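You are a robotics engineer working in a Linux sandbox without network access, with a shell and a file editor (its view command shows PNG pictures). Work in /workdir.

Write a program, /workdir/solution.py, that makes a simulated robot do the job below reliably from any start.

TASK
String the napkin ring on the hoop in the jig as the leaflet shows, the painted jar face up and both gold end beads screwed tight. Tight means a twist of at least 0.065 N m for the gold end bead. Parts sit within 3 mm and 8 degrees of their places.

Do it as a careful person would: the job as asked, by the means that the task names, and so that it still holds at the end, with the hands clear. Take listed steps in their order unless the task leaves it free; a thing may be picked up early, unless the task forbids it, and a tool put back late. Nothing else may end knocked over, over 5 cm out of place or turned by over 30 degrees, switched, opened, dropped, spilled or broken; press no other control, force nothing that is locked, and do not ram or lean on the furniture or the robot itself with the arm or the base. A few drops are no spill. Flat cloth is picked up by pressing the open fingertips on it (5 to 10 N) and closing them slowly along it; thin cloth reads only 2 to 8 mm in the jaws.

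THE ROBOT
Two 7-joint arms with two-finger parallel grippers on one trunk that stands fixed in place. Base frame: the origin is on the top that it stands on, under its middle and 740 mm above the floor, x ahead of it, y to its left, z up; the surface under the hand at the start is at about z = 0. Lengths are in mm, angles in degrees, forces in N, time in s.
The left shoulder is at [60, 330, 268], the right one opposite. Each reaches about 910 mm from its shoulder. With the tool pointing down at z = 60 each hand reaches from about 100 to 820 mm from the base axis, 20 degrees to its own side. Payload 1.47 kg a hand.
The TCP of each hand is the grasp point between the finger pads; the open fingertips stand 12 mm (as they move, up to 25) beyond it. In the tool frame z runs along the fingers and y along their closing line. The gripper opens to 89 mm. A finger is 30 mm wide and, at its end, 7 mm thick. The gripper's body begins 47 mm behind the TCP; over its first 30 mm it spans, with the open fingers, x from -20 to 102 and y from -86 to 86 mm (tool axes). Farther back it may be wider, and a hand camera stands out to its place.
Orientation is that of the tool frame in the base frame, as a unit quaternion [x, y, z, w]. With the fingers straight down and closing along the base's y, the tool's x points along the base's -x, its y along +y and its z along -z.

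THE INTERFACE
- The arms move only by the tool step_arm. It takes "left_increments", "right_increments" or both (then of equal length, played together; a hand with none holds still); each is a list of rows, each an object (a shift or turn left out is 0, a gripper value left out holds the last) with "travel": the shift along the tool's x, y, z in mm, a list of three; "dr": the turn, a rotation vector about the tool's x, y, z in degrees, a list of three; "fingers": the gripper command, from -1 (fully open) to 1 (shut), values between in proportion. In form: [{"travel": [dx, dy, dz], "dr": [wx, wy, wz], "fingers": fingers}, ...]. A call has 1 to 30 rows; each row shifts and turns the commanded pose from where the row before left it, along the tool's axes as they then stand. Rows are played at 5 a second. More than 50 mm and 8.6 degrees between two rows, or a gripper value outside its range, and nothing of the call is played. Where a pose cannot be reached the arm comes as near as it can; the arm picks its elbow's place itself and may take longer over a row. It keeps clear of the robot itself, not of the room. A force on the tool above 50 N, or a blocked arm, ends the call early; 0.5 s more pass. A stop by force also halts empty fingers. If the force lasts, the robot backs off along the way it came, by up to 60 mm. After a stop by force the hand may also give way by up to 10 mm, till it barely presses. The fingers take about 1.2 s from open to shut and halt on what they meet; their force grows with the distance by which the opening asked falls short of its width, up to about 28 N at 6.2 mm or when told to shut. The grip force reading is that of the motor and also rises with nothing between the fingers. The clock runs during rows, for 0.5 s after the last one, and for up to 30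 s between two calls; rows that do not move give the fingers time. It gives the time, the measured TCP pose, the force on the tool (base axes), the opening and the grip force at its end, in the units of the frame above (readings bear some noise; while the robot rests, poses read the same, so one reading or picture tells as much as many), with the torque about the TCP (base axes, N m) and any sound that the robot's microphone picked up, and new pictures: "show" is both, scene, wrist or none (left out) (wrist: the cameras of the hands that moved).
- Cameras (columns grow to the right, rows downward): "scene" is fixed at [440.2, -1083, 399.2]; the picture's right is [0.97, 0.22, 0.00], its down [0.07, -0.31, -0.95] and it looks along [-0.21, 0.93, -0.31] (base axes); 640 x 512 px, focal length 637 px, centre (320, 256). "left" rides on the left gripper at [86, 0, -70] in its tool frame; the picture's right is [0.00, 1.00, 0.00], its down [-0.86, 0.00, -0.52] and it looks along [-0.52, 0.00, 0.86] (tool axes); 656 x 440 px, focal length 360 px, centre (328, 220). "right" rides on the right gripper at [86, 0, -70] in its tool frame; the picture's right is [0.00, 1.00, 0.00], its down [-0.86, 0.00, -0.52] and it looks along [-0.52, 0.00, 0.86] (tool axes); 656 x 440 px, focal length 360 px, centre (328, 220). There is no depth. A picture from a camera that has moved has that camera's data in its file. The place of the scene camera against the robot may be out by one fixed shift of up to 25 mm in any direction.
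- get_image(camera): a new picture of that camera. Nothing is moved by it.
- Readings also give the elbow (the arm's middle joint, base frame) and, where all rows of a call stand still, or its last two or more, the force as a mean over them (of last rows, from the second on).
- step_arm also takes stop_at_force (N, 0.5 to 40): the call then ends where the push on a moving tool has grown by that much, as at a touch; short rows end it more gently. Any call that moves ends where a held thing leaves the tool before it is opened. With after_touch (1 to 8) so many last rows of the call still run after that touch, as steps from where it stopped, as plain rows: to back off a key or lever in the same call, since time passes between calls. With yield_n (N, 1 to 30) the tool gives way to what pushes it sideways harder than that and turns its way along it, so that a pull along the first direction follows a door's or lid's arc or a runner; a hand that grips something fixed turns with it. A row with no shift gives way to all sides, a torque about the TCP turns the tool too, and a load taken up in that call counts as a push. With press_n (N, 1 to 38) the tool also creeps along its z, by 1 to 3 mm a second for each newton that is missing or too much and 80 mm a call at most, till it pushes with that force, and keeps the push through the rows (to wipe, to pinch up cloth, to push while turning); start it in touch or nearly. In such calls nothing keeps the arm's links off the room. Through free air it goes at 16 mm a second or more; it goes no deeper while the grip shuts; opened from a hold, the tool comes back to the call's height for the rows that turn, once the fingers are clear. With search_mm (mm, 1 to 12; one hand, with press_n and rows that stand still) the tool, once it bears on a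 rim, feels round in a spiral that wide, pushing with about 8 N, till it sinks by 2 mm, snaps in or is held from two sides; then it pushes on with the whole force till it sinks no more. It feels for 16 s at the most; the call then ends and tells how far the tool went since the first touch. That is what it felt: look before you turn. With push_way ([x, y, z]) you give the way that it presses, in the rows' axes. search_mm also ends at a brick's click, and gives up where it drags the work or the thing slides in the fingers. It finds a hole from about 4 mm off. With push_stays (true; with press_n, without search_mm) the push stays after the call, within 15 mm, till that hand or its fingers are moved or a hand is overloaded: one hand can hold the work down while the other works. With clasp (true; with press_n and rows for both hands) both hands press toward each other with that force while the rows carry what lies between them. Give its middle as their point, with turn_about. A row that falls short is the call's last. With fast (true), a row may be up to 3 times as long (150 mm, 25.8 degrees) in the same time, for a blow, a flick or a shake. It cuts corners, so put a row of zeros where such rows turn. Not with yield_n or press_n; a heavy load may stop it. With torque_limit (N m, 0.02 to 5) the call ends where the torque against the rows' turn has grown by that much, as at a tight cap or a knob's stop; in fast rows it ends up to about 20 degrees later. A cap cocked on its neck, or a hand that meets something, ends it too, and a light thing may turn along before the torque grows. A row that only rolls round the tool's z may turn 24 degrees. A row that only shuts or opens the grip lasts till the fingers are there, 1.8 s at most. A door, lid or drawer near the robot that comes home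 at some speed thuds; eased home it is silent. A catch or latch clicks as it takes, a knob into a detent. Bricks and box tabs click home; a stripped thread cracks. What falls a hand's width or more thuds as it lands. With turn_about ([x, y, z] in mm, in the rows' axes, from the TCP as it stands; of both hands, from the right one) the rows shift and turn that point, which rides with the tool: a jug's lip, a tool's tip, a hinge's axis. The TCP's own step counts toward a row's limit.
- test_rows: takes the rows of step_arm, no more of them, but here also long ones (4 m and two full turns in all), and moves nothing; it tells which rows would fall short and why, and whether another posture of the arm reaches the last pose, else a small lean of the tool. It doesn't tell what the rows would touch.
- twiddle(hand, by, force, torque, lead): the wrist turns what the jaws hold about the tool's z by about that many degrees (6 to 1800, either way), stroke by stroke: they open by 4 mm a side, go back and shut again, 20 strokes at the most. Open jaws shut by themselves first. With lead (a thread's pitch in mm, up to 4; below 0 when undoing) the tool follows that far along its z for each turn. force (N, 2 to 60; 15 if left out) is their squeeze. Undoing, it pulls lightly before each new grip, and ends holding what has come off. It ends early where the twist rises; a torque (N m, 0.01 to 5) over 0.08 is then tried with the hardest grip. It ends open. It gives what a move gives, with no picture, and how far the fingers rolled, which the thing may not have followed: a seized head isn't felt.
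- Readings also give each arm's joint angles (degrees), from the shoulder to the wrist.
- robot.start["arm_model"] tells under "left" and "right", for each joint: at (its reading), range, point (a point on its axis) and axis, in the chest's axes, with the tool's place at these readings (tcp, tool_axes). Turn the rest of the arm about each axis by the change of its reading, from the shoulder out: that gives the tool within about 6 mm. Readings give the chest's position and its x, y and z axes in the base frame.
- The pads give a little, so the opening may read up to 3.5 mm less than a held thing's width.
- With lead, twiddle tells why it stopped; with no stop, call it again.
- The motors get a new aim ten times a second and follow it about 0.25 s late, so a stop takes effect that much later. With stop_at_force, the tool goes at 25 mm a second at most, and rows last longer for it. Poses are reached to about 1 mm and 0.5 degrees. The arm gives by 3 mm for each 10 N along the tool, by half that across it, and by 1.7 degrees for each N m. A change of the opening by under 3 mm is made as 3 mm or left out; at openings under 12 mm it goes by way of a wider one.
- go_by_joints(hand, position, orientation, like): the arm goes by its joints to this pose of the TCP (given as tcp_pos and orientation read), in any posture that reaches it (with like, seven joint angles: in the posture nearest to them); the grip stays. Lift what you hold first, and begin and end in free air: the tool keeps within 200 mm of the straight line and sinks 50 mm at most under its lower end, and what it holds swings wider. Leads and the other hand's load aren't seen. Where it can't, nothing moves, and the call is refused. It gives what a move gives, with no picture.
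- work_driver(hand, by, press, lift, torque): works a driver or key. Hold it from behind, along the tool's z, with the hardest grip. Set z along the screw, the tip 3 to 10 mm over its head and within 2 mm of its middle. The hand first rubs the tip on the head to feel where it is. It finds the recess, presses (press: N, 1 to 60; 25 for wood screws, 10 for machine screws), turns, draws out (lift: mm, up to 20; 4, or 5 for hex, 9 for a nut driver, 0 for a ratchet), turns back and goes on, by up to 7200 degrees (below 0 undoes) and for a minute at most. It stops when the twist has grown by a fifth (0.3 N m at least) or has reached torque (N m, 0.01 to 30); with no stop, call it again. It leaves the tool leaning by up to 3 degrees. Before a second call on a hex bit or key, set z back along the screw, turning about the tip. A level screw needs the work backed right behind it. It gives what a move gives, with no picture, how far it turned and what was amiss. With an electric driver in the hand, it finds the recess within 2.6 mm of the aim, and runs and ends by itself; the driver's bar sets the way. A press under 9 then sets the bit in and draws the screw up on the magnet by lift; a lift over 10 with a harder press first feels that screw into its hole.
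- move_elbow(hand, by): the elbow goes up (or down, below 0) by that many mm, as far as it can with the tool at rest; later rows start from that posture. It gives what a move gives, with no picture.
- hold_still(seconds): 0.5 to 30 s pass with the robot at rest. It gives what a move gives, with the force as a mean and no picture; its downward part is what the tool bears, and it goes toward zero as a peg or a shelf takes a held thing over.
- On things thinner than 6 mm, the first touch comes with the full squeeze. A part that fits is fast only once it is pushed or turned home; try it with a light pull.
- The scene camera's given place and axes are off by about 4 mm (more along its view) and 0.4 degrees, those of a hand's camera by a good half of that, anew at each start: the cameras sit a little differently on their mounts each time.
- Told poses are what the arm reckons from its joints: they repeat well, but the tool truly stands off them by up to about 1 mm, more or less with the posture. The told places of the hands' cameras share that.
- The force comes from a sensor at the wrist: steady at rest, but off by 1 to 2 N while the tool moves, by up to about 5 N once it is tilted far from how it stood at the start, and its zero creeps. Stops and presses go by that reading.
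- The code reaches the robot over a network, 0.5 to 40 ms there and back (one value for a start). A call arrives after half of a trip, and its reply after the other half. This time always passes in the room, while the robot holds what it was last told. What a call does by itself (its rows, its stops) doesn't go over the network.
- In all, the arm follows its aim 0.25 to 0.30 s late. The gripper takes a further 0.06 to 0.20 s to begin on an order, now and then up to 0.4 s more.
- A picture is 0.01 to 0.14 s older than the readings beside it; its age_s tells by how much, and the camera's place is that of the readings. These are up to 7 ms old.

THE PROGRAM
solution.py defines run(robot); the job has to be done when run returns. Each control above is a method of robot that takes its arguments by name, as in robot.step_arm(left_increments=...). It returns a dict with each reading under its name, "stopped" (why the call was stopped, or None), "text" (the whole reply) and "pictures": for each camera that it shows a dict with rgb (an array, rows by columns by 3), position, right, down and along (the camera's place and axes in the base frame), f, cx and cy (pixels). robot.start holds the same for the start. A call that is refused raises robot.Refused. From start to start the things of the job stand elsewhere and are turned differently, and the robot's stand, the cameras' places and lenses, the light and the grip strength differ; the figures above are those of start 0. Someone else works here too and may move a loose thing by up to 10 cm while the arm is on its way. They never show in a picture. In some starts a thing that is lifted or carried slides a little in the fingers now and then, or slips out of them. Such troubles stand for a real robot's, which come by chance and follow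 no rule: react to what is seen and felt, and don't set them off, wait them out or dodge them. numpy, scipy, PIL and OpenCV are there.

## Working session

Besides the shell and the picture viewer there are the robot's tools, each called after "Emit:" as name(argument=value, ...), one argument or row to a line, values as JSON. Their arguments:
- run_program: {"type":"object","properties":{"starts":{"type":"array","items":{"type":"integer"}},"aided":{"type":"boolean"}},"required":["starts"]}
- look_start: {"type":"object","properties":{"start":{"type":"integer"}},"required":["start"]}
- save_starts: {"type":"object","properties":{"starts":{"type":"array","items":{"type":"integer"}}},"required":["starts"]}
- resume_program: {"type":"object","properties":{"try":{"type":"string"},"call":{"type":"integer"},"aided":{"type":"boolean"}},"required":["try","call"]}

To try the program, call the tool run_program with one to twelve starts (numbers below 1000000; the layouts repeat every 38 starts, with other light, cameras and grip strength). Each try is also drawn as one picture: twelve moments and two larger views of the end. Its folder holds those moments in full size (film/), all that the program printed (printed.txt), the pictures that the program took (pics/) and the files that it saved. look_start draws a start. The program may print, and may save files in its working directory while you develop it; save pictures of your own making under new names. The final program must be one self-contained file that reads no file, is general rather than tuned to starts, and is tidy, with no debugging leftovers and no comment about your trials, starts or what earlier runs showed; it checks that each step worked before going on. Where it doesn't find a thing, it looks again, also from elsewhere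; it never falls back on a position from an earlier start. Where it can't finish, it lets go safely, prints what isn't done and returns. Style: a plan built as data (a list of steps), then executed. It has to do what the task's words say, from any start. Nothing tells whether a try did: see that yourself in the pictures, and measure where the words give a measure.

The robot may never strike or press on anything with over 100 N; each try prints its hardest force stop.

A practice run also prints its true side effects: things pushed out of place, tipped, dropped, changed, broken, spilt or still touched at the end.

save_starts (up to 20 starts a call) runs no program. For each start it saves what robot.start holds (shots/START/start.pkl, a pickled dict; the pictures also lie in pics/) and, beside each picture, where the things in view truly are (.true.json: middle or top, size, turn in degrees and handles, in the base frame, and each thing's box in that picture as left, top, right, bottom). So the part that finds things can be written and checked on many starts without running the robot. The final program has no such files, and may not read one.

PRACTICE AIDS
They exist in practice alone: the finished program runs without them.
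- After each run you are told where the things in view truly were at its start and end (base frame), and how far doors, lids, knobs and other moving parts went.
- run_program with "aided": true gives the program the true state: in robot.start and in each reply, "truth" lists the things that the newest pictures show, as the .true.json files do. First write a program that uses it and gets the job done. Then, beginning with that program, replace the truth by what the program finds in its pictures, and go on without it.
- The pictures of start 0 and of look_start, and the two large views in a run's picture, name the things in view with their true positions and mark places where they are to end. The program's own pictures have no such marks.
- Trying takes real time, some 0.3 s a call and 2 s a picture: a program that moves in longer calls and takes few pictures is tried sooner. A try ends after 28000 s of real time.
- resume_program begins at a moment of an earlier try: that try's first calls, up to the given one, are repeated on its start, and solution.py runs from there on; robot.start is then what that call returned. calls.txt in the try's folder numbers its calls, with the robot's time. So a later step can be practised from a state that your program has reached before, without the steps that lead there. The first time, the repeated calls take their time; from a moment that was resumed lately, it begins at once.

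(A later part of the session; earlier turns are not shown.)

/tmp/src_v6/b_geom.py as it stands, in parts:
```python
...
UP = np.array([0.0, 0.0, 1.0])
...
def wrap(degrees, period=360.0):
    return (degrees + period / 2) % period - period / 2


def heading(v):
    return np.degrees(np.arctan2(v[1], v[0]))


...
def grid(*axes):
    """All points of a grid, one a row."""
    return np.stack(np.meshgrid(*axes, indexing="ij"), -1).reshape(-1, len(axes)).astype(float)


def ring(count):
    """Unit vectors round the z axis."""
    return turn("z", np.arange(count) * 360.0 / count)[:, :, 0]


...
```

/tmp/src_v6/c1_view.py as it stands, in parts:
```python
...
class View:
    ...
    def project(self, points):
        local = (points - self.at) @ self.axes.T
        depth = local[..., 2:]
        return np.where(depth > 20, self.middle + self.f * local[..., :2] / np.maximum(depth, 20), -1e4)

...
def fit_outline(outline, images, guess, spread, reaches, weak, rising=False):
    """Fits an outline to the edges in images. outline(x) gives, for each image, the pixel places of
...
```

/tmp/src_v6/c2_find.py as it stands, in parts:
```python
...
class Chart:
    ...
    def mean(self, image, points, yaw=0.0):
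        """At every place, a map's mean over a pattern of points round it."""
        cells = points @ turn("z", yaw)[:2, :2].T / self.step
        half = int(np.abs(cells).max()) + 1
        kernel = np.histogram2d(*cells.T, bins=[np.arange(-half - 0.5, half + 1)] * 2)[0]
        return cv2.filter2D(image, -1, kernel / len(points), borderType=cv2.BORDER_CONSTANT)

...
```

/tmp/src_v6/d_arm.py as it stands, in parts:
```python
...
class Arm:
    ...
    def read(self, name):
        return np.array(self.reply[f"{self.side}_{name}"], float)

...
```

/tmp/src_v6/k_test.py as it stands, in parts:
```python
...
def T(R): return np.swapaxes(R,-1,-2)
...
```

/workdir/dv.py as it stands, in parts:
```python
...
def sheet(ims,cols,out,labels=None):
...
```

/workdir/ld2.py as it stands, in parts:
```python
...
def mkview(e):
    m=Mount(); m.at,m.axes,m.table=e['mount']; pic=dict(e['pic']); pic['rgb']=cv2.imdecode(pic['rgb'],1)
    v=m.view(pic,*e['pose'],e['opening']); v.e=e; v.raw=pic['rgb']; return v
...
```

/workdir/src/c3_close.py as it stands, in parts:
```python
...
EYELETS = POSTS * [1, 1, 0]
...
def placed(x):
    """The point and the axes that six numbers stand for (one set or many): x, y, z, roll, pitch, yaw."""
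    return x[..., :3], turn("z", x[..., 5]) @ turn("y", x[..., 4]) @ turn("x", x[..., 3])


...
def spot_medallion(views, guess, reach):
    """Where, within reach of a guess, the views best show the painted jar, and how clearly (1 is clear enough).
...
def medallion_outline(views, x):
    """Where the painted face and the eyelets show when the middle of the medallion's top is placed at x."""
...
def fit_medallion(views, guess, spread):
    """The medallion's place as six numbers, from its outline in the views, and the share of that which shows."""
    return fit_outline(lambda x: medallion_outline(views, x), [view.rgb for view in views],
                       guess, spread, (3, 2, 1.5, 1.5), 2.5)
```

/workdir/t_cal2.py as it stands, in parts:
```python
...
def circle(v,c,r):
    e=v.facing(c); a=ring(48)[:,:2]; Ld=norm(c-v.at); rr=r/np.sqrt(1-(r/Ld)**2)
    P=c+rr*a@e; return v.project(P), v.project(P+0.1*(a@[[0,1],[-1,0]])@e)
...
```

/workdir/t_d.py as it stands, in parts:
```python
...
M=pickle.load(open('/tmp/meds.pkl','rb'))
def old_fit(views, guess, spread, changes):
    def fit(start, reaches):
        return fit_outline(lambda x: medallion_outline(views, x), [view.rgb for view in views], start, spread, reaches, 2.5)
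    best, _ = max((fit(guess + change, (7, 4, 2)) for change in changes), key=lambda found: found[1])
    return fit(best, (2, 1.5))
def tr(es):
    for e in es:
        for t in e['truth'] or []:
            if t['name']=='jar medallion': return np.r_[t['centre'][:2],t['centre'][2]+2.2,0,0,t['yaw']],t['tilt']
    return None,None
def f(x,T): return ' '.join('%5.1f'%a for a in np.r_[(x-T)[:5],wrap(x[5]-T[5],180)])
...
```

```bash
cd /workdir && cat > t_e.py <<'E'
exec(open('t_d.py').read().split('res={')[0])
ims=[]
for run,E in M.items():
    for e in E:
        if not e['tag'].startswith('mount'): continue
        V=[mkview(e)]; p,R=e['pose']; G=np.r_[p+R[:,2]*11.4,0,0,heading(R[:,0])]
        o,so=old_fit(V,G,(1, 1, 3, 2, 6, 8),grid([0], [0], [-6, -3, 0, 3], [0], [-8, 0, 8], [-12, -6, 0, 6, 12]))
        g,c=spot_medallion(V,G,np.array([0,0,9,0,25,50])); x,sh=fit_medallion(V,g,(1,1,3,2,6,2))
        y,sy=fit_outline(lambda x: medallion_outline(V, x), [V[0].rgb], g,(1,1,3,2,6,2),(6,4,2,1.5,1.5),2.5)
        print(f"{run} spot {f(g,G)} {c:.2f} | new-old {f(x,o)} {sh:.2f} {so:.2f} | wide-old {f(y,o)} {sy:.2f}")
        if run in('020_start14','038_start6','038_start9'):
            g,c=spot_medallion(V,G,np.array([5,5,9,4,25,50])); x,sh=fit_medallion(V,g,(1,1,3,2,6,2))
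            im=cv2.resize(V[0].raw[180:420,200:460],None,fx=3,fy=3,interpolation=cv2.INTER_CUBIC)
            for q,col in((o,(255,0,0)),(x,(0,255,0))):
                for uv in (medallion_outline(V,q)[0][0]-[200,180])*3: cv2.circle(im,(int(uv[0]),int(uv[1])),1,col,-1)
            ims.append(im)
dv.sheet(ims,2,'v/a.png')
E
python3 t_e.py; cat /tmp/res_sight.txt | awk '{print $1,$2,$3,$11,$NF}' | tr '\n' ';'; echo; cat /tmp/res_hoop.txt
```

```text
020_start0 spot   0.0  -0.0  -3.1   0.0  -0.2   0.6 1.38 | new-old   0.0  -0.0   0.0   0.1  -0.0   0.0 0.70 0.70 | wide-old   0.0  -0.0   0.0   0.1  -0.0   0.0 0.70
020_start14 spot   0.0   0.0  -2.3   0.0  -0.2   0.4 1.29 | new-old   0.0   0.0   0.0   0.0  -0.0   0.0 0.66 0.66 | wide-old   0.0   0.0   0.0   0.0  -0.0   0.0 0.66
020_start2 spot   0.0  -0.0  -2.8   0.0   0.0   0.1 1.37 | new-old   0.1   0.0   0.1   0.0  -0.1   0.0 0.70 0.70 | wide-old   0.1   0.0   0.1   0.0  -0.1   0.0 0.68
022_start53 spot   0.0  -0.0  -2.6   0.0   1.2  -0.6 1.51 | new-old   0.1  -0.0   0.1   0.0  -0.1  -0.0 0.71 0.72 | wide-old   0.1  -0.0   0.1   0.1  -0.1  -0.0 0.73
022_start56 spot   0.0  -0.0  -3.2   0.0   0.8   0.4 1.36 | new-old   0.9  -0.6   1.2   0.1  -0.7   0.3 0.59 0.63 | wide-old   0.1  -0.1   0.2  -0.0  -0.1   0.0 0.63
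022_start58 spot   0.0   0.0  -2.6   0.0   0.9  -0.3 1.52 | new-old   0.1  -0.0   0.1   0.0  -0.0   0.0 0.71 0.68 | wide-old   0.1  -0.0   0.1   0.0  -0.0   0.0 0.71
022_start65 spot   0.0   0.0  -2.7   0.0  -0.0  -0.3 1.32 | new-old  -0.0   0.1  -0.1   0.0   0.0  -0.0 0.68 0.70 | wide-old  -0.0   0.1  -0.1  -0.0   0.1  -0.0 0.70
029_start41 spot  -0.0  -0.0  -3.5   0.0   0.9  -0.3 1.51 | new-old   0.1   0.0   0.1  -0.0  -0.1   0.0 0.71 0.72 | wide-old   0.1   0.0   0.2  -0.0  -0.1   0.0 0.71
029_start42 spot   0.0  -0.0  -3.8   0.0   0.9   0.0 1.34 | new-old   0.0   0.0  -0.0  -0.0   0.0   0.0 0.68 0.68 | wide-old   0.0   0.0  -0.0  -0.0   0.0  -0.0 0.68
029_start49 spot  -0.0   0.0  -7.5   0.0   0.1  -0.1 1.40 | new-old  -1.0   0.8  -1.6  -0.1   1.0  -0.1 0.67 0.70 | wide-old  -1.0   0.8  -1.6   0.0   1.0  -0.1 0.65
029_start50 spot   0.0   0.0  -2.7   0.0   0.9  -0.2 1.36 | new-old  -0.0  -0.0   0.0   0.0  -0.0   0.0 0.68 0.67 | wide-old  -0.0  -0.0   0.0   0.0  -0.0  -0.0 0.68
029_start56 spot   0.0   0.0  -3.1   0.0   1.3   0.2 1.37 | new-old   0.0  -0.0   0.0   0.0   0.0   0.0 0.68 0.68 | wide-old   0.0  -0.0   0.0   0.0  -0.0   0.0 0.68
029_start63 spot  -0.0  -0.0  -5.8   0.0  -0.2   0.3 1.40 | new-old  -0.1   0.1  -0.2   0.0   0.2   0.0 0.74 0.71 | wide-old  -0.1   0.1  -0.2   0.0   0.2   0.0 0.74
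029_start71 spot   0.0  -0.0  -4.2   0.0  -0.4   0.4 1.40 | new-old   0.2  -0.2   0.4  -0.0  -0.3   0.0 0.68 0.68 | wide-old   0.2  -0.2   0.4  -0.0  -0.3   0.0 0.68
035_start23 spot  -0.0   0.0   1.6   0.0   1.2   2.8 1.47 | new-old  -1.1   0.1  -0.6  -0.4  -0.2  -0.1 0.67 0.73 | wide-old  -1.1   0.1  -0.6  -0.4  -0.2  -0.1 0.70
035_start23 spot  -0.0   0.0  -6.5   0.0   0.7   0.3 1.50 | new-old   0.1   0.0   0.1  -0.0  -0.1   0.0 0.76 0.74 | wide-old   0.1   0.0   0.1  -0.0  -0.1   0.0 0.76
035_start29 spot  -0.0   0.0   1.5   0.0   1.0   5.8 1.50 | new-old  -1.0  -0.0  -0.5  -0.1  -0.3  -0.1 0.68 0.68 | wide-old  -1.0  -0.0  -0.5  -0.1  -0.3  -0.1 0.68
035_start29 spot   0.0   0.0  -6.5   0.0   1.4   0.2 1.51 | new-old   0.1   0.0   0.1  -0.0  -0.1   0.0 0.74 0.74 | wide-old   0.1   0.0   0.1  -0.0  -0.1   0.0 0.74
035_start34 spot  -0.0   0.0   0.0   0.0  -0.6   0.4 1.38 | new-old  -0.1   0.2  -0.2  -0.3   0.1   0.0 0.70 0.70 | wide-old  -0.9   1.1  -1.5  -1.5   0.9  -0.0 0.63
035_start36 spot  -0.0   0.0   0.3   0.0  -0.2  -0.6 1.37 | new-old  -0.4   0.1  -0.2   1.9  -0.1  -0.0 0.59 0.66 | wide-old  -0.5   0.1  -0.2   1.9  -0.1  -0.0 0.59
035_start37 spot  -0.0  -0.0   0.4   0.0   0.7  -0.1 1.35 | new-old  -1.0   1.0  -1.1  -2.5   0.4  -0.2 0.59 0.67 | wide-old  -0.9   1.0  -1.1  -2.5   0.4  -0.2 0.59
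035_start68 spot   0.0  -0.0  -0.2   0.0  -0.8   0.7 1.38 | new-old   0.1  -0.1   0.1   0.1  -0.1  -0.0 0.63 0.60 | wide-old   0.1  -0.1   0.1   0.1  -0.1  -0.0 0.63
038_start1 spot   0.0   0.0   0.0   0.0   1.0  -0.5 1.50 | new-old   0.0  -0.0   0.0   0.0  -0.0  -0.0 0.70 0.70 | wide-old   0.0  -0.0   0.0   0.0  -0.0  -0.0 0.70
038_start16 spot   0.0  -0.0  -0.6   0.0   1.3  -0.5 1.50 | new-old   0.1   0.1   0.1   0.0  -0.1  -0.0 0.72 0.72 | wide-old   0.1   0.1   0.1   0.0  -0.1  -0.0 0.72
038_start17 spot  -0.0   0.0  -0.8   0.0   0.6   0.8 1.31 | new-old   0.0   0.0   0.0   0.0  -0.0   0.0 0.73 0.71 | wide-old   0.0   0.0   0.0   0.0  -0.0   0.0 0.73
038_start19 spot   0.0  -0.0  -0.4   0.0   1.3   0.7 1.32 | new-old   0.1  -0.1   0.1   0.1  -0.1  -0.0 0.66 0.67 | wide-old   0.1  -0.1   0.1   0.1  -0.1  -0.0 0.66
038_start26 spot  -0.0   0.0  -0.0   0.0   0.5  -0.3 1.34 | new-old   0.1  -0.0   0.1   0.0  -0.0   0.0 0.66 0.66 | wide-old   0.1  -0.0   0.1   0.0  -0.0   0.0 0.66
038_start31 spot   0.0  -0.0  -0.2   0.0   1.2  -8.8 1.51 | new-old   0.0  -0.0   0.0   0.0  -0.0  -0.0 0.74 0.71 | wide-old   0.0  -0.0   0.0   0.0  -0.0  -0.0 0.73
038_start35 spot  -0.0   0.0  -0.8   0.0  -1.0   0.7 1.36 | new-old  -0.0   0.1  -0.1  -0.0   0.1   0.0 0.76 0.77 | wide-old  -0.1   0.1  -0.1  -0.0   0.1  -0.0 0.76
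038_start42 spot   0.0   0.0   1.6   0.0   1.3  -3.0 1.31 | new-old  -0.1   0.5  -0.4   0.9   0.4  -4.9 0.49 0.63 | wide-old  -0.2   0.2  -0.2   0.8  -0.1  -4.8 0.55
038_start6 spot  -0.0  -0.0   0.1   0.0   1.1  -0.4 1.51 | new-old   0.2  -0.0   0.2   0.0  -0.1  -0.1 0.73 0.74 | wide-old   0.2   0.0   0.2  -0.0  -0.2   0.1 0.71
038_start9 spot  -0.0   0.0   0.9   0.0   0.4  -4.0 1.30 | new-old   0.0   0.0   0.0  -0.1  -0.0   0.0 0.61 0.63 | wide-old   0.1   0.0   0.0  -0.1  -0.0   0.0 0.61
020_start0 73 t0 1.38 0.79;020_start14 78 t0 1.53 0.93;020_start2 62 t0 1.53 0.95;022_start53 65 t0 1.52 0.99;022_start56 130 t0 1.53 0.91;022_start58 111 t0 1.53 0.98;022_start65 92 t0 1.52 0.95;029_start41 77 t0 1.53 0.96;029_start42 91 t0 1.53 0.89;029_start49 89 t0 1.35 0.82;029_start49 92 t0 1.51 0.93;029_start50 75 t0 1.53 0.87;029_start56 100 t0 1.52 0.93;029_start63 98 t0 1.53 0.82;029_start63 101 t0 1.53 0.88;029_start71 83 t0 1.31 0.77;035_start23 68 t0 1.53 0.91;035_start23 78 t0 1.53 0.99;035_start29 68 t0 1.53 0.95;035_start29 78 t0 1.54 0.98;035_start34 65 t0 1.35 0.80;035_start36 64 t0 1.43 0.84;035_start37 68 t0 1.52 0.98;035_start68 73 t0 1.26 0.77;038_start1 76 t0 1.53 0.94;038_start16 78 t0 1.53 0.96;038_start17 65 t0 1.36 0.74;038_start19 90 t0 1.43 0.80;038_start26 62 t0 1.51 0.80;038_start31 77 t0 1.53 0.96;038_start35 68 t0 1.51 0.78;038_start42 71 t0 1.53 0.93;038_start6 104 t0 1.53 0.96;038_start9 65 t0 1.50 0.76;
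020_start0  79 t2   z75 spot   0.1   0.1   1.6  -1.7  -1.7  -0.0 1.54 | fit   0.0  -0.3   0.9  -3.4   0.4   0.2 0.76
020_start14  84 t0   z75 spot   0.3   0.3   0.7  -1.8  -1.3  -1.1 1.53 | fit   0.4  -0.3   0.1   0.6   0.1  -0.7 0.84
020_start2  68 t1   z75 spot   0.0  -0.3   0.4  -0.7  -1.5  -0.7 1.52 | fit   0.1  -0.7  -0.6   0.2  -0.1  -0.6 0.76
022_start53  71 t0   z75 spot  -0.1  -0.9   1.4  -0.7   1.4  -0.0 1.52 | fit   0.1   0.1   0.1   0.4  -0.2   1.0 0.79
022_start56 136 t0   z75 spot  -0.6   0.3   1.5  -0.7  -3.6  -0.4 1.52 | fit  -0.5   0.0   0.3  -1.5  -0.1   0.2 0.79
022_start58 117 t0   z75 spot  -0.2  -0.6   1.2  -0.7   0.5  -0.6 1.52 | fit  -0.1  -0.0   0.2   0.8   0.0  -0.2 0.86
022_start65  98 t0   z75 spot   0.1  -0.4   1.1  -0.3  -2.4  -0.3 1.53 | fit  -0.6  -0.6   0.6   0.7   0.5  -0.6 0.90
029_start41  83 t0   z75 spot  -0.0  -1.2   2.2   3.9  -3.5  -0.7 1.53 | fit   0.1  -0.7   1.5  -0.5  -3.4  -0.4 0.59
029_start41 101 t0   z75 spot   0.1  -0.8   2.0   4.7   0.7  -0.2 1.54 | fit   0.2  -0.4   0.8   0.8   0.3  -0.2 0.66
029_start42  97 t0   z75 spot   1.3   0.4   1.3  -0.2   0.5   0.5 1.52 | fit   0.9   0.5   0.3  -2.5  -0.6   0.4 0.79
029_start49  98 t0   z75 spot  -0.2  -0.2   2.6   4.3   5.3  -0.6 1.53 | fit  -0.7  -1.1   1.2   4.1   3.9  -0.3 0.62
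029_start49 141 t0   z75 spot  -1.9  -0.3   1.0   4.9  -4.5  -0.3 1.52 | fit  -2.3  -0.8   1.3   4.8  -4.2   0.0 0.64
029_start50  81 t0   z75 spot  -0.3  -0.3   1.9   2.9   3.8  -0.3 1.54 | fit  -0.6   0.4   0.8  -1.1   4.5   0.2 0.80
029_start50  99 t0   z75 spot  -0.2  -0.5   1.4  -0.0   3.1  -0.3 1.53 | fit  -0.6  -0.0   1.1  -4.1   4.5   0.2 0.81
029_start56 106 t1   z75 spot   0.0   0.4   3.1   2.4   3.3  -0.2 1.54 | fit  -0.0  -0.2   2.6  -0.6   5.4  -0.2 0.73
029_start56 140 t0   z75 spot   0.2  -0.1   3.4   7.1   6.0  -0.0 1.48 | fit  -0.3  -0.9   2.8   4.7   4.3  -0.0 0.68
029_start63 107 t0   z75 spot  -0.4  -0.7   2.4   0.8  -3.5  -0.1 1.54 | fit  -0.2  -0.7   0.7   1.1  -1.5  -0.3 0.85
029_start63 141 t0   z75 spot  -0.1  -0.6   3.2  -1.6  -0.5  -0.0 1.54 | fit  -0.4  -0.8   1.0  -5.9   0.6   0.0 0.75
029_start71  89 t3   z75 spot   0.7  -0.3   3.2   4.9   2.1  -0.1 1.39 | fit   0.5  -0.9   1.0   1.9   1.8  -0.1 0.79
029_start71 123 t0   z75 spot   0.3   0.3   2.2   1.9   3.3   0.5 1.51 | fit  -0.0  -0.3   2.4   2.6   2.1   0.6 0.73
035_start23  74 t0   z4 spot   1.1  -5.0  -5.0  18.0   7.4 -19.9 0.06 | fit  -0.1  -6.1  -5.7  19.3   7.3 -20.1 0.07
035_start23  84 t0   z75 spot   0.5  -1.0   2.8  -1.5   0.9  -0.3 1.52 | fit   0.7  -1.0   1.9  -0.4   2.3  -1.2 0.77
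035_start23 102 t0   z75 spot  -0.4  -0.5   1.3  -6.3   1.6   0.0 1.53 | fit  -0.1  -0.8   1.7   0.2   1.4  -0.4 0.80
035_start29  74 t0   z4 spot   2.1   3.7  -4.5 -17.1  -6.8   7.3 0.00 | fit   2.1   3.7  -4.5 -17.1  -6.8   7.3 0.00
035_start29  84 t0   z75 spot   0.7   0.6   2.7  -3.6   2.0   0.8 1.53 | fit   0.4   0.1   0.7   2.8  -0.1   0.5 0.81
035_start29 102 t0   z75 spot   0.1   1.2   3.1  -0.3   0.2   0.2 1.54 | fit   0.3   0.8   1.6   3.3   0.6   0.2 0.83
035_start34  71 t0   z75 spot  -0.0  -0.2   2.1   1.6   4.9   0.3 1.53 | fit  -0.2  -0.8   0.9  -3.1   3.9   0.6 0.79
035_start34  89 t0   z75 spot   0.1   0.1   2.1   2.4   3.0   0.0 1.54 | fit  -0.2  -0.6   2.5   2.7   3.6   0.4 0.69
035_start36  70 t1   z75 spot   0.5   0.6   1.8  -0.4   3.1   0.1 1.54 | fit   0.2   0.4   0.4  -2.5   0.0   0.7 0.73
035_start36  88 t0   z75 spot   0.4  -0.2   1.1   2.5   4.3  -0.1 1.53 | fit   0.4  -1.1   1.3  -0.5   5.8   0.1 0.66
035_start37  74 t0   z75 spot   0.3   0.6   2.1   2.8   4.8  -0.0 1.53 | fit   0.0  -0.2   1.0  -1.2   3.4   0.4 0.74
035_start37  92 t0   z75 spot  -0.3   0.8   1.6   1.2   5.3  -0.0 1.53 | fit  -0.6  -0.1   1.2   1.8   3.5   0.2 0.69
035_start68  79 t0   z75 spot   0.5   0.6   2.1   0.3   3.5   0.5 1.52 | fit   0.5  -0.0   2.4  -0.6   4.8   0.6 0.70
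035_start68  97 t0   z75 spot   0.4   0.3   3.1   2.9   2.5  -0.0 1.52 | fit  -0.2  -0.6   3.1   5.9   1.5  -0.1 0.67
038_start1  82 t0   z75 spot  -0.3  -1.1   1.5   1.8  -2.5   0.1 1.53 | fit  -0.2  -0.4   0.6  -0.7  -3.1  -0.1 0.86
038_start1 100 t0   z75 spot  -1.0  -1.2   1.3   0.4  -2.1  -0.6 1.54 | fit  -0.8  -0.8   1.2  -3.9  -2.1  -0.4 0.87
038_start16  84 t0   z75 spot   0.5  -0.3   1.5   1.4  -1.4   0.3 1.50 | fit   0.2   0.3   0.3  -1.1  -1.0   0.2 0.76
038_start16 114 t0   z75 spot  -0.2  -0.6   1.8   0.0   2.4   0.5 1.53 | fit  -0.9  -0.4   0.4  -2.4   3.5   0.7 0.76
038_start17  71 t2   z75 spot   0.4   0.5   2.9   7.2   4.0  -0.2 1.46 | fit   1.0  -0.1   2.3   2.8   5.3   0.1 0.71
038_start17  89 t0   z75 spot  -0.2   0.5   1.7  -0.9  -4.2   0.3 1.55 | fit  -0.6  -0.4   0.6   5.5  -4.4   0.5 0.76
038_start19  96 t0   z75 spot   0.4   0.2   3.0   0.0   3.7   0.6 1.54 | fit   0.3  -0.5   2.6   0.9   5.5   0.6 0.70
038_start19 114 t0   z75 spot   0.6   0.3   4.0   3.7   1.0  -0.5 1.41 | fit  -0.0  -0.4   3.1   7.8  -1.1  -0.6 0.63
038_start19 116 t0   z75 spot   0.7   0.3   2.5  -0.5   1.5  -0.3 1.41 | fit   0.1  -0.9   1.7   6.9   0.0  -0.5 0.66
038_start19 118 t0   z75 spot   0.7   0.2   3.6   4.7   4.6   0.0 1.41 | fit   0.2  -0.4   3.1   8.1   2.2  -0.5 0.64
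038_start19 120 t0   z75 spot   0.6   0.3   3.9   2.9  -1.0  -0.5 1.41 | fit  -0.3  -0.5   3.3   9.5  -3.3  -0.4 0.62
038_start26  68 t0   z75 spot   0.8   0.3   2.8   5.2   6.1   0.4 1.49 | fit   0.5  -0.6   1.4   0.7   4.6   0.7 0.74
038_start26  86 t0   z75 spot   1.0   1.1   2.5   1.0   0.7   0.2 1.45 | fit   0.8   0.2   1.5   1.0   1.3   0.3 0.72
038_start31  83 t0   z75 spot   0.9  -0.0   3.1   3.7  -1.1   0.1 1.48 | fit   0.7   0.6   0.9  -2.9   0.6   0.2 0.83
038_start31 101 t0   z75 spot   0.3   0.4   2.6   3.2   0.7  -0.2 1.54 | fit   0.3   1.0   1.5  -1.9  -0.2  -0.8 0.73
038_start35  74 t0   z75 spot   0.8  -0.4   2.4   6.4   3.0  -0.5 1.52 | fit   0.4  -1.2   1.3   2.9   2.4   0.1 0.74
038_start35  92 t0   z75 spot   0.3   0.0   2.5   3.9   5.2  -0.2 1.48 | fit   0.1  -0.7   3.0   2.8   4.1  -0.2 0.71
038_start42  77 t0   z75 spot   0.9  -0.2   1.4  -0.9   2.1   0.2 1.53 | fit   0.1  -0.3   1.0  -0.9   2.3   0.7 0.83
038_start42  95 t0   z75 spot   0.8  -0.1   1.4   3.4   5.0  -0.3 1.50 | fit   0.0  -0.6   1.5   1.8   4.8   0.0 0.62
038_start6 110 t0   z75 spot  -0.1  -0.1   2.1  -3.4  -3.7   0.3 1.53 | fit   0.1   0.4   0.1  -4.7  -3.7  -0.2 0.82
038_start6 128 t0   z75 spot   0.0   0.4   2.8   6.5   2.8   1.1 1.54 | fit   0.2   0.6   0.5  -0.6   0.5   0.3 0.82
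038_start9  71 t1   z75 spot  -0.6   0.8   1.6   1.8   1.3  -0.3 1.54 | fit  -0.7   0.3   0.7  -0.0  -0.3  -0.4 0.79
038_start9  89 t0   z75 spot  -0.7   1.9   1.2   0.9  -2.6   0.1 1.55 | fit  -0.8   1.0   0.3   5.6  -1.7   0.4 0.81
```

View /workdir/v/a.png

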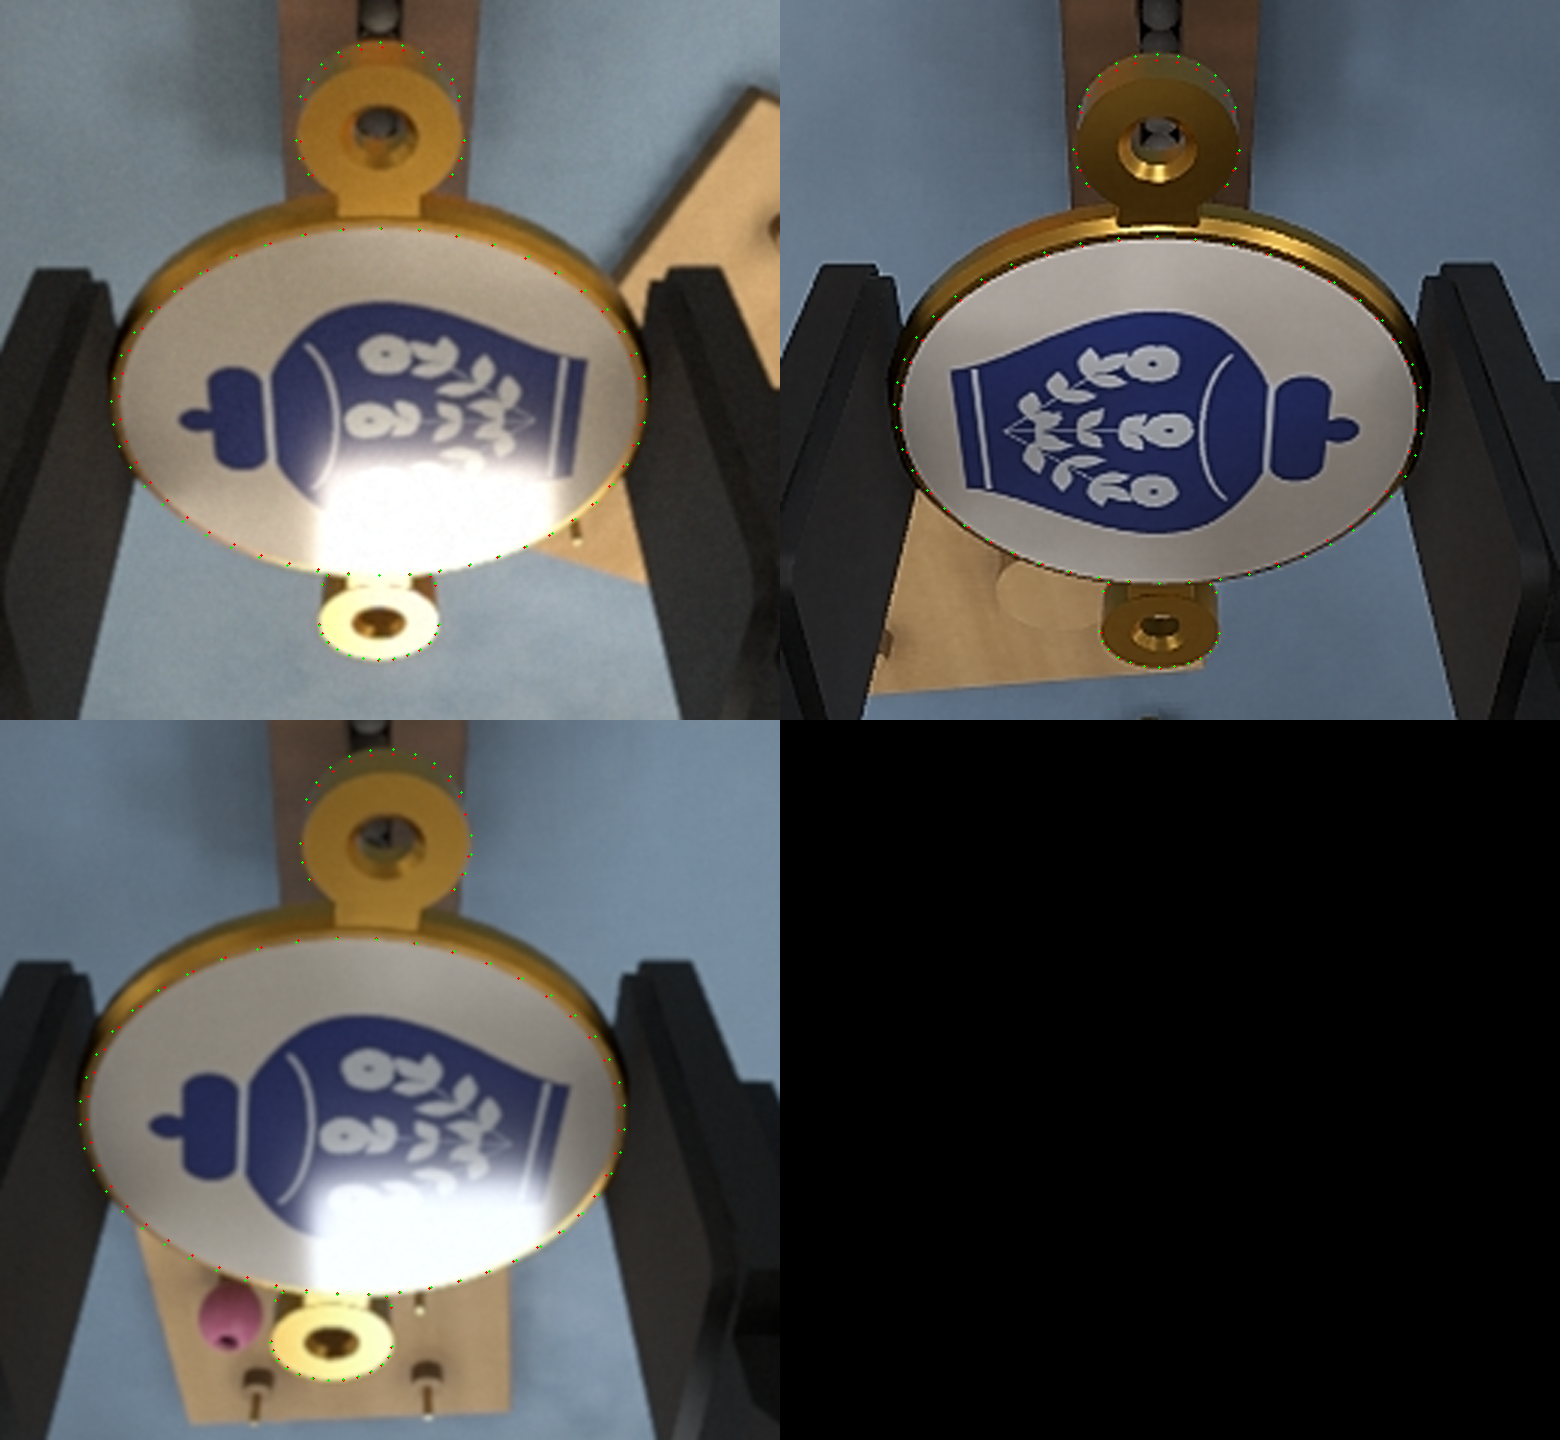

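```bash
cd /workdir && cat > t_e.py <<'E'
exec(open('t_d.py').read().split('res={')[0])
def eyes(x,R):
    at,ax=placed(x); return (at+EYELETS@ax.T)@R
allv={}
for run,E in M.items():
    for e in E:
        if not e['tag'].startswith('mount'): continue
        V=[mkview(e)]; p,R=e['pose']; G=np.r_[p+R[:,2]*11.4,0,0,heading(R[:,0])]; T,_=tr([e]); T[5]=G[5]+wrap(T[5]-G[5],180)
        o,so=old_fit(V,G,(1, 1, 3, 2, 6, 8),grid([0], [0], [-6, -3, 0, 3], [0], [-8, 0, 8], [-12, -6, 0, 6, 12]))
        s=f"{run} old-true {((o-T)[:3]@R).round(1)} {o[5]-T[5]:.1f} {so:.2f}"; allv.setdefault('old',[]).append(np.r_[(o-T)[:3]@R,o[5]-T[5],so])
        for name,reach in (('A',(0,0,9,7,25,50)),('B',(1,1,9,7,25,50)),('C',(4,4,9,7,25,50))):
            g,c=spot_medallion(V,G,np.array(reach)); x,sh=old_fit(V,g,(1,1,3,2,6,8),[0])
            s+=f" |{name} {np.abs(eyes(x,R)-eyes(o,R))[:,:2].max():.1f} {sh:.2f}"; allv.setdefault(name,[]).append(np.r_[(x-T)[:3]@R,x[5]-T[5],sh])
            allv.setdefault(name+'spot',[]).append(np.r_[(g-T)[:3]@R,g[5]-T[5],c])
        print(s)
for k,v in allv.items(): print(k,np.mean(v,0),np.std(v,0),np.min(v,0),np.max(v,0))
E
python3 t_e.py; sort -k12 -n /tmp/res_gold.txt | head -30 | cut -c1-140; wc -l /tmp/res_gold.txt
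```

```text
020_start0 old-true [-0.6  0.1 -0.8] 0.4 0.70 |A 0.0 0.70 |B 0.5 0.67 |C 1.6 0.70
020_start14 old-true [-0.4  0.4  0.1] -0.5 0.66 |A 0.0 0.67 |B 1.4 0.67 |C 1.7 0.71
020_start2 old-true [-0.8  0.1  1.5] -0.9 0.70 |A 0.1 0.70 |B 1.7 0.68 |C 2.0 0.67
022_start53 old-true [-1.6 -0.6  0.7] 0.1 0.72 |A 0.0 0.72 |B 0.0 0.73 |C 1.9 0.72
022_start56 old-true [-0.8 -0.1  0.3] -0.2 0.63 |A 0.0 0.63 |B 2.0 0.68 |C 2.1 0.67
022_start58 old-true [-1.2 -0.1  0.8] -0.1 0.68 |A 0.0 0.68 |B 0.0 0.68 |C 0.0 0.70
022_start65 old-true [-0.6  0.9 -0.1] -0.0 0.70 |A 0.1 0.70 |B 0.3 0.71 |C 0.5 0.68
029_start41 old-true [-1.4 -0.1  1.3] 0.0 0.72 |A 1.8 0.71 |B 1.8 0.70 |C 1.9 0.67
029_start42 old-true [-1.3 -0.5  0.5] -0.4 0.68 |A 0.1 0.68 |B 0.5 0.65 |C 1.5 0.66
029_start49 old-true [ 0.   1.2 -0.9] 0.1 0.70 |A 0.9 0.68 |B 0.8 0.73 |C 0.9 0.70
029_start50 old-true [-0.6  0.6  0.7] 0.4 0.67 |A 0.1 0.67 |B 0.4 0.67 |C 2.1 0.68
029_start56 old-true [-1.3  0.6  0.8] 0.2 0.68 |A 0.0 0.68 |B 0.1 0.66 |C 2.3 0.67
029_start63 old-true [ 1.5  0.5 -2.3] 0.4 0.71 |A 0.0 0.71 |B 0.0 0.70 |C 0.0 0.71
029_start71 old-true [-0.2 -0.3  0.1] -0.7 0.68 |A 1.7 0.71 |B 1.8 0.68 |C 1.4 0.70
035_start23 old-true [0.3 0.3 0.1] 0.5 0.73 |A 1.2 0.68 |B 1.0 0.67 |C 0.1 0.71
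035_start23 old-true [-0.8  1.3  0. ] -0.1 0.74 |A 0.0 0.74 |B 0.0 0.74 |C 0.0 0.73
035_start29 old-true [ 0.1 -0.1  0.6] 0.2 0.68 |A 1.1 0.68 |B 1.1 0.68 |C 1.1 0.70
035_start29 old-true [-0.9  0.6  0.8] 0.2 0.74 |A 0.0 0.74 |B 0.0 0.74 |C 0.0 0.74
035_start34 old-true [ 1.8  0.2 -2.2] 0.4 0.70 |A 0.0 0.68 |B 0.1 0.68 |C 0.1 0.71
035_start36 old-true [ 0.5 -0.  -0.4] 0.6 0.66 |A 0.2 0.60 |B 0.4 0.63 |C 0.6 0.63
035_start37 old-true [-0.  -0.3 -0.7] 0.1 0.67 |A 1.0 0.61 |B 0.7 0.60 |C 0.5 0.59
035_start68 old-true [ 0.8  0.1 -1.4] -0.2 0.60 |A 0.1 0.66 |B 0.1 0.62 |C 0.0 0.62
038_start1 old-true [-1.8  0.6  1.2] -0.3 0.70 |A 0.0 0.70 |B 0.1 0.70 |C 1.6 0.66
038_start16 old-true [-0.8 -0.2  1.7] -0.4 0.72 |A 0.0 0.72 |B 0.1 0.72 |C 1.9 0.68
038_start17 old-true [-0.3  0.4  0.3] -0.1 0.71 |A 0.0 0.70 |B 0.1 0.71 |C 1.6 0.60
038_start19 old-true [-0.1 -0.1  0.5] -0.3 0.67 |A 0.0 0.67 |B 0.3 0.66 |C 1.6 0.63
038_start26 old-true [-0.1 -0.3  0.5] -0.5 0.66 |A 0.0 0.66 |B 0.2 0.66 |C 0.5 0.62
038_start31 old-true [-0.7 -0.2  0.5] -0.3 0.71 |A 0.0 0.73 |B 0.1 0.72 |C 0.2 0.72
038_start35 old-true [ 0.8  0.2 -1.1] 0.1 0.77 |A 0.0 0.77 |B 0.1 0.78 |C 0.1 0.76
038_start42 old-true [-0.6 -0.8  0.5] -0.5 0.63 |A 0.0 0.63 |B 0.1 0.65 |C 0.3 0.67
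038_start6 old-true [-1.4 -0.6  1.4] 0.1 0.74 |A 0.0 0.73 |B 1.2 0.66 |C 1.9 0.67
038_start9 old-true [-1.  -0.9  0.2] -0.4 0.63 |A 0.1 0.62 |B 1.2 0.68 |C 1.6 0.66
old [-0.41  0.09  0.17 -0.06  0.69] [0.84 0.52 0.96 0.37 0.04] [-1.78 -0.93 -2.28 -0.94  0.6 ] [1.82 1.27 1.68 0.59 0.77]
A [-0.41  0.08  0.12 -0.06  0.69] [0.89 0.52 1.   0.36 0.04] [-1.76 -0.93 -2.26 -0.94  0.6 ] [1.8  1.27 1.67 0.56 0.77]
Aspot [-0.39  0.04  0.27 -0.04  1.41] [0.69 0.52 0.65 0.93 0.08] [-1.68 -0.92 -1.06 -1.91  1.29] [1.   1.28 1.42 1.96 1.52]
B [-0.03  0.07 -0.28 -0.06  0.68] [0.94 0.54 1.08 0.33 0.04] [-1.7  -0.99 -2.31 -0.83  0.6 ] [1.72 1.28 1.62 0.69 0.78]
Bspot [ 0.26 -0.12 -0.35 -0.05  1.44] [0.6  0.61 0.57 0.58 0.07] [-1.23 -1.4  -1.54 -1.23  1.32] [1.45 0.93 0.74 1.02 1.55]
C [ 0.53  0.04 -0.88 -0.02  0.68] [0.83 0.56 0.93 0.32 0.04] [-1.19 -0.9  -2.59 -0.82  0.59] [1.91 1.3  1.19 0.7  0.76]
Cspot [ 0.8  -0.16 -0.86  0.22  1.43] [0.56 0.62 0.45 0.58 0.08] [-0.2  -1.45 -1.99 -0.78  1.31] [2.25 1.01 0.01 1.37 1.54]
029_start42 100 t0   z75 spot   1.9  -1.9   2.7   0.7  -4.2  -0.9 1.27 | fit   1.4   0.4   0.8   1.0   0.1   0.5 0.76
038_start42  80 t0   z75 spot   1.2  -2.4   2.7   1.3  -3.5  -2.2 1.28 | fit   0.6   0.1   0.4   0.9   0.2  -0.1 0.73
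029_start49 134 t0   z75 spot   0.9   1.6   3.5   2.1  -0.9   1.7 1.32 | fit  -0.2  -0.7   1.1   0.5  -0.2  -0.4 0.60
038_start16  87 t0   z75 spot  -0.5  -0.7   1.1   0.8  -1.2  -0.3 1.35 | fit  -0.6  -0.0   0.6  -0.2   0.1   0.5 0.67
020_start2  79 t0   z75 spot  -0.1   0.5   0.2   0.4   1.0  -1.4 1.36 | fit  -0.5   0.3  -0.2  -0.4   0.0  -0.7 0.60
038_start1  93 t0   z75 spot  -0.6  -1.3   0.8   0.0  -0.0  -1.0 1.36 | fit  -1.2  -1.0   0.1   0.1  -0.4  -0.5 0.64
020_start14  95 t0   z75 spot   0.2   0.9   0.9   1.1   0.1  -2.8 1.37 | fit  -0.5   0.6   0.1   0.1   0.1  -0.7 0.63
035_start37  77 t0   z75 spot   1.9   0.9   1.3  -2.0  -2.1   0.9 1.37 | fit   2.0   1.0   1.7  -0.3   0.2  -0.5 0.70
022_start53  82 t0   z75 spot   2.2  -1.4   3.8   1.6  -0.4   1.4 1.39 | fit   0.1  -0.6   1.5   2.0   0.1   0.4 0.64
022_start53 127 t0   z75 spot   1.0  -1.5   2.7   0.4  -0.3   0.4 1.39 | fit  -0.0  -0.7   1.5   2.0   0.1   0.1 0.64
038_start26  79 t0   z75 spot   1.4   1.3   1.7  -0.3  -0.3  -0.3 1.39 | fit   0.4   0.2   0.6   0.1   0.2  -0.8 0.66
029_start49 109 t0   z75 spot   1.0   0.1   1.5  -0.2  -1.2  -1.1 1.40 | fit  -0.2   0.2   0.5   1.0   0.5  -0.3 0.68
029_start63 118 t0   z75 spot   0.4  -1.0   1.6   1.3   0.8   1.2 1.40 | fit  -0.2  -0.3   0.5  -0.8  -0.3   0.0 0.70
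022_start53  96 t0   z75 spot   2.3  -1.3   3.7  -0.4   0.3  -0.7 1.41 | fit  -0.3   0.1   0.7   0.8  -0.3  -0.3 0.67
022_start58 144 t0   z75 spot  -0.9  -0.9   0.2  -0.2  -0.9   0.7 1.41 | fit  -0.3  -0.3   0.9   0.5  -0.1   0.1 0.68
029_start71 100 t3   z75 spot   0.4  -0.3   0.3   2.1   1.4  -0.1 1.41 | fit   0.8  -0.4   0.7   2.4   0.3  -0.4 0.73
035_start36  73 t1   z75 spot   0.8   0.1   1.0  -2.5  -1.9   1.3 1.41 | fit   0.5   0.0   1.1  -0.8  -0.1   0.3 0.76
035_start68  82 t0   z75 spot   0.9   0.4   1.2  -1.5   0.8   0.8 1.41 | fit   1.0   0.4   1.3  -0.7   0.3  -0.1 0.70
038_start16 107 t0   z75 spot  -0.0  -0.6  -0.8   0.2   3.6   0.2 1.41 | fit  -0.4  -0.3  -0.4   0.9  -0.0   0.2 0.80
038_start19 107 t0   z75 spot   0.8   0.9   1.2  -0.8  -1.3   0.9 1.41 | fit  -0.1   0.6   0.6  -0.2  -0.9   1.0 0.74
038_start9  74 t1   z75 spot  -1.2   1.3   1.1  -1.1  -0.1  -1.8 1.41 | fit  -0.6   0.7   0.5   0.6   0.3  -0.4 0.79
022_start56 147 t0   z75 spot   0.6   0.3   1.7  -1.1   0.9   1.0 1.42 | fit   0.1   0.5   1.2  -0.6   0.4  -0.1 0.73
029_start56 117 t1   z75 spot  -0.1   0.1   0.3  -1.2   0.5   0.1 1.42 | fit  -0.5  -0.5   0.1  -0.5  -0.4   0.4 0.77
038_start35  77 t0   z75 spot   0.8  -0.2   0.7  -1.3  -0.1  -0.1 1.42 | fit   1.0  -0.3   1.4  -0.0   0.4  -0.3 0.71
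020_start0  82 t2   z75 spot   0.7  -0.1   1.8  -4.0  -1.1   1.1 1.43 | fit   0.2  -0.4   1.9  -0.8   0.2   0.1 0.73
029_start63 134 t0   z75 spot   0.1   0.7   1.3  -0.2   0.9  -1.0 1.44 | fit   0.2   0.1   0.1  -1.1  -0.1  -0.3 0.71
035_start34  74 t0   z75 spot  -0.2   0.2   0.5  -1.0   1.0   0.3 1.44 | fit   0.0  -0.1   1.1   0.4   0.4   0.1 0.76
038_start17  74 t2   z75 spot   0.3   0.8   0.3   0.9  -1.0  -1.2 1.44 | fit  -0.2   0.7   0.7   1.7  -0.5   0.4 0.79
029_start50  84 t0   z75 spot   0.1  -0.3   0.3  -0.2   0.7  -0.2 1.45 | fit   0.0   0.2   0.4   0.2  -0.2  -0.1 0.78
038_start31  94 t0   z75 spot  -0.0   0.1  -0.2   0.3  -0.6  -0.4 1.45 | fit   0.3   0.6   0.3  -1.4  -0.1  -0.0 0.70
69 /tmp/res_gold.txt
```

```bash
cd /workdir && cat > t_f.py <<'E'
exec(open('t_d.py').read().split('res={')[0])
def outl(views,x,a=25.45,b=27.45,dz=0,r=7.25,th=4.2):
    at, axes = placed(x)
    face, arc = ring(48), ring(24)[ring(24)[:, 0] > -0.6]
    points = np.vstack([face * [a, b, 0], EYELETS[0] - r * arc-dz*UP, EYELETS[1] + r * arc-dz*UP])
    out = np.vstack([face, -arc, arc]); eye=np.arange(len(out)) >= len(face)
    along, outlines = 0.3 * np.cross(UP, out)*np.where(eye,-1,1)[:,None], []
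    for view in views:
        wall = (np.sum(out * ((view.at - at) @ axes - points), 1) > 0) & eye
        edge = points - np.outer(wall, th * UP)
        outlines.append((view.project(at + edge @ axes.T), view.project(at + (edge + along) @ axes.T)))
    return outlines
def blue_fit(V,g,spread,model=(),reaches=(6,4,2,1.5)):
    return fit_outline(lambda x: outl(V,x,*model),[v.rgb[...,2].copy() for v in V],g,spread,reaches,1.5,rising=True)
if __name__=='__main__':
  allv={}; shapes=[]
  for run,E in M.items():
    for e in E:
        if not e['tag'].startswith('mount'): continue
        V=[mkview(e)]; p,R=e['pose']; G=np.r_[p+R[:,2]*11.4,0,0,heading(R[:,0])]; T,_=tr([e]); T[5]=G[5]+wrap(T[5]-G[5],180)
        for name,reach in (('A',(0,0,9,7,25,50)),('C',(4,4,9,7,25,50))):
            g,c=spot_medallion(V,G,np.array(reach)); x,sh=blue_fit(V,g,(1,1,3,2,6,3))
            allv.setdefault(name,[]).append(np.r_[(x-T)[:3]@R,x[5]-T[5],sh])
        y,sy=fit_outline(lambda x: outl(V,x[:6],*x[6:]),[v.rgb[...,2].copy() for v in V],np.r_[x,25.45,27.45,0,7.25,4.2],(1,1,3,2,6,3,.5,.5,1,.5,1),(4,3,2,1.5),1.5,rising=True)
        shapes.append(np.r_[y[6:],sy,(y[:6]-T)[:3]@R,y[3:5]])
  for k,v in allv.items(): print(k,np.mean(v,0),np.std(v,0),np.min(v,0),np.max(v,0))
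  print(np.median(shapes,0),np.std(shapes,0))
E
python3 t_f.py
```

```text
A [-0.9   0.07  0.57 -0.41  0.64] [0.47 0.54 0.61 0.6  0.11] [-1.78 -0.99 -0.69 -1.88  0.48] [0.06 1.27 1.64 1.4  0.8 ]
C [-0.23  0.04 -0.16  0.14  0.61] [0.66 0.55 0.75 0.76 0.13] [-1.16 -0.93 -1.85 -1.4   0.4 ] [1.47 1.3  1.33 1.82 0.82]
[25.32 27.31 -0.23  7.24  4.22  0.68 -0.59 -0.03  0.23 -0.43  0.65] [0.15 0.13 0.28 0.12 0.21 0.09 0.58 0.54 0.61 1.08 0.49]
```

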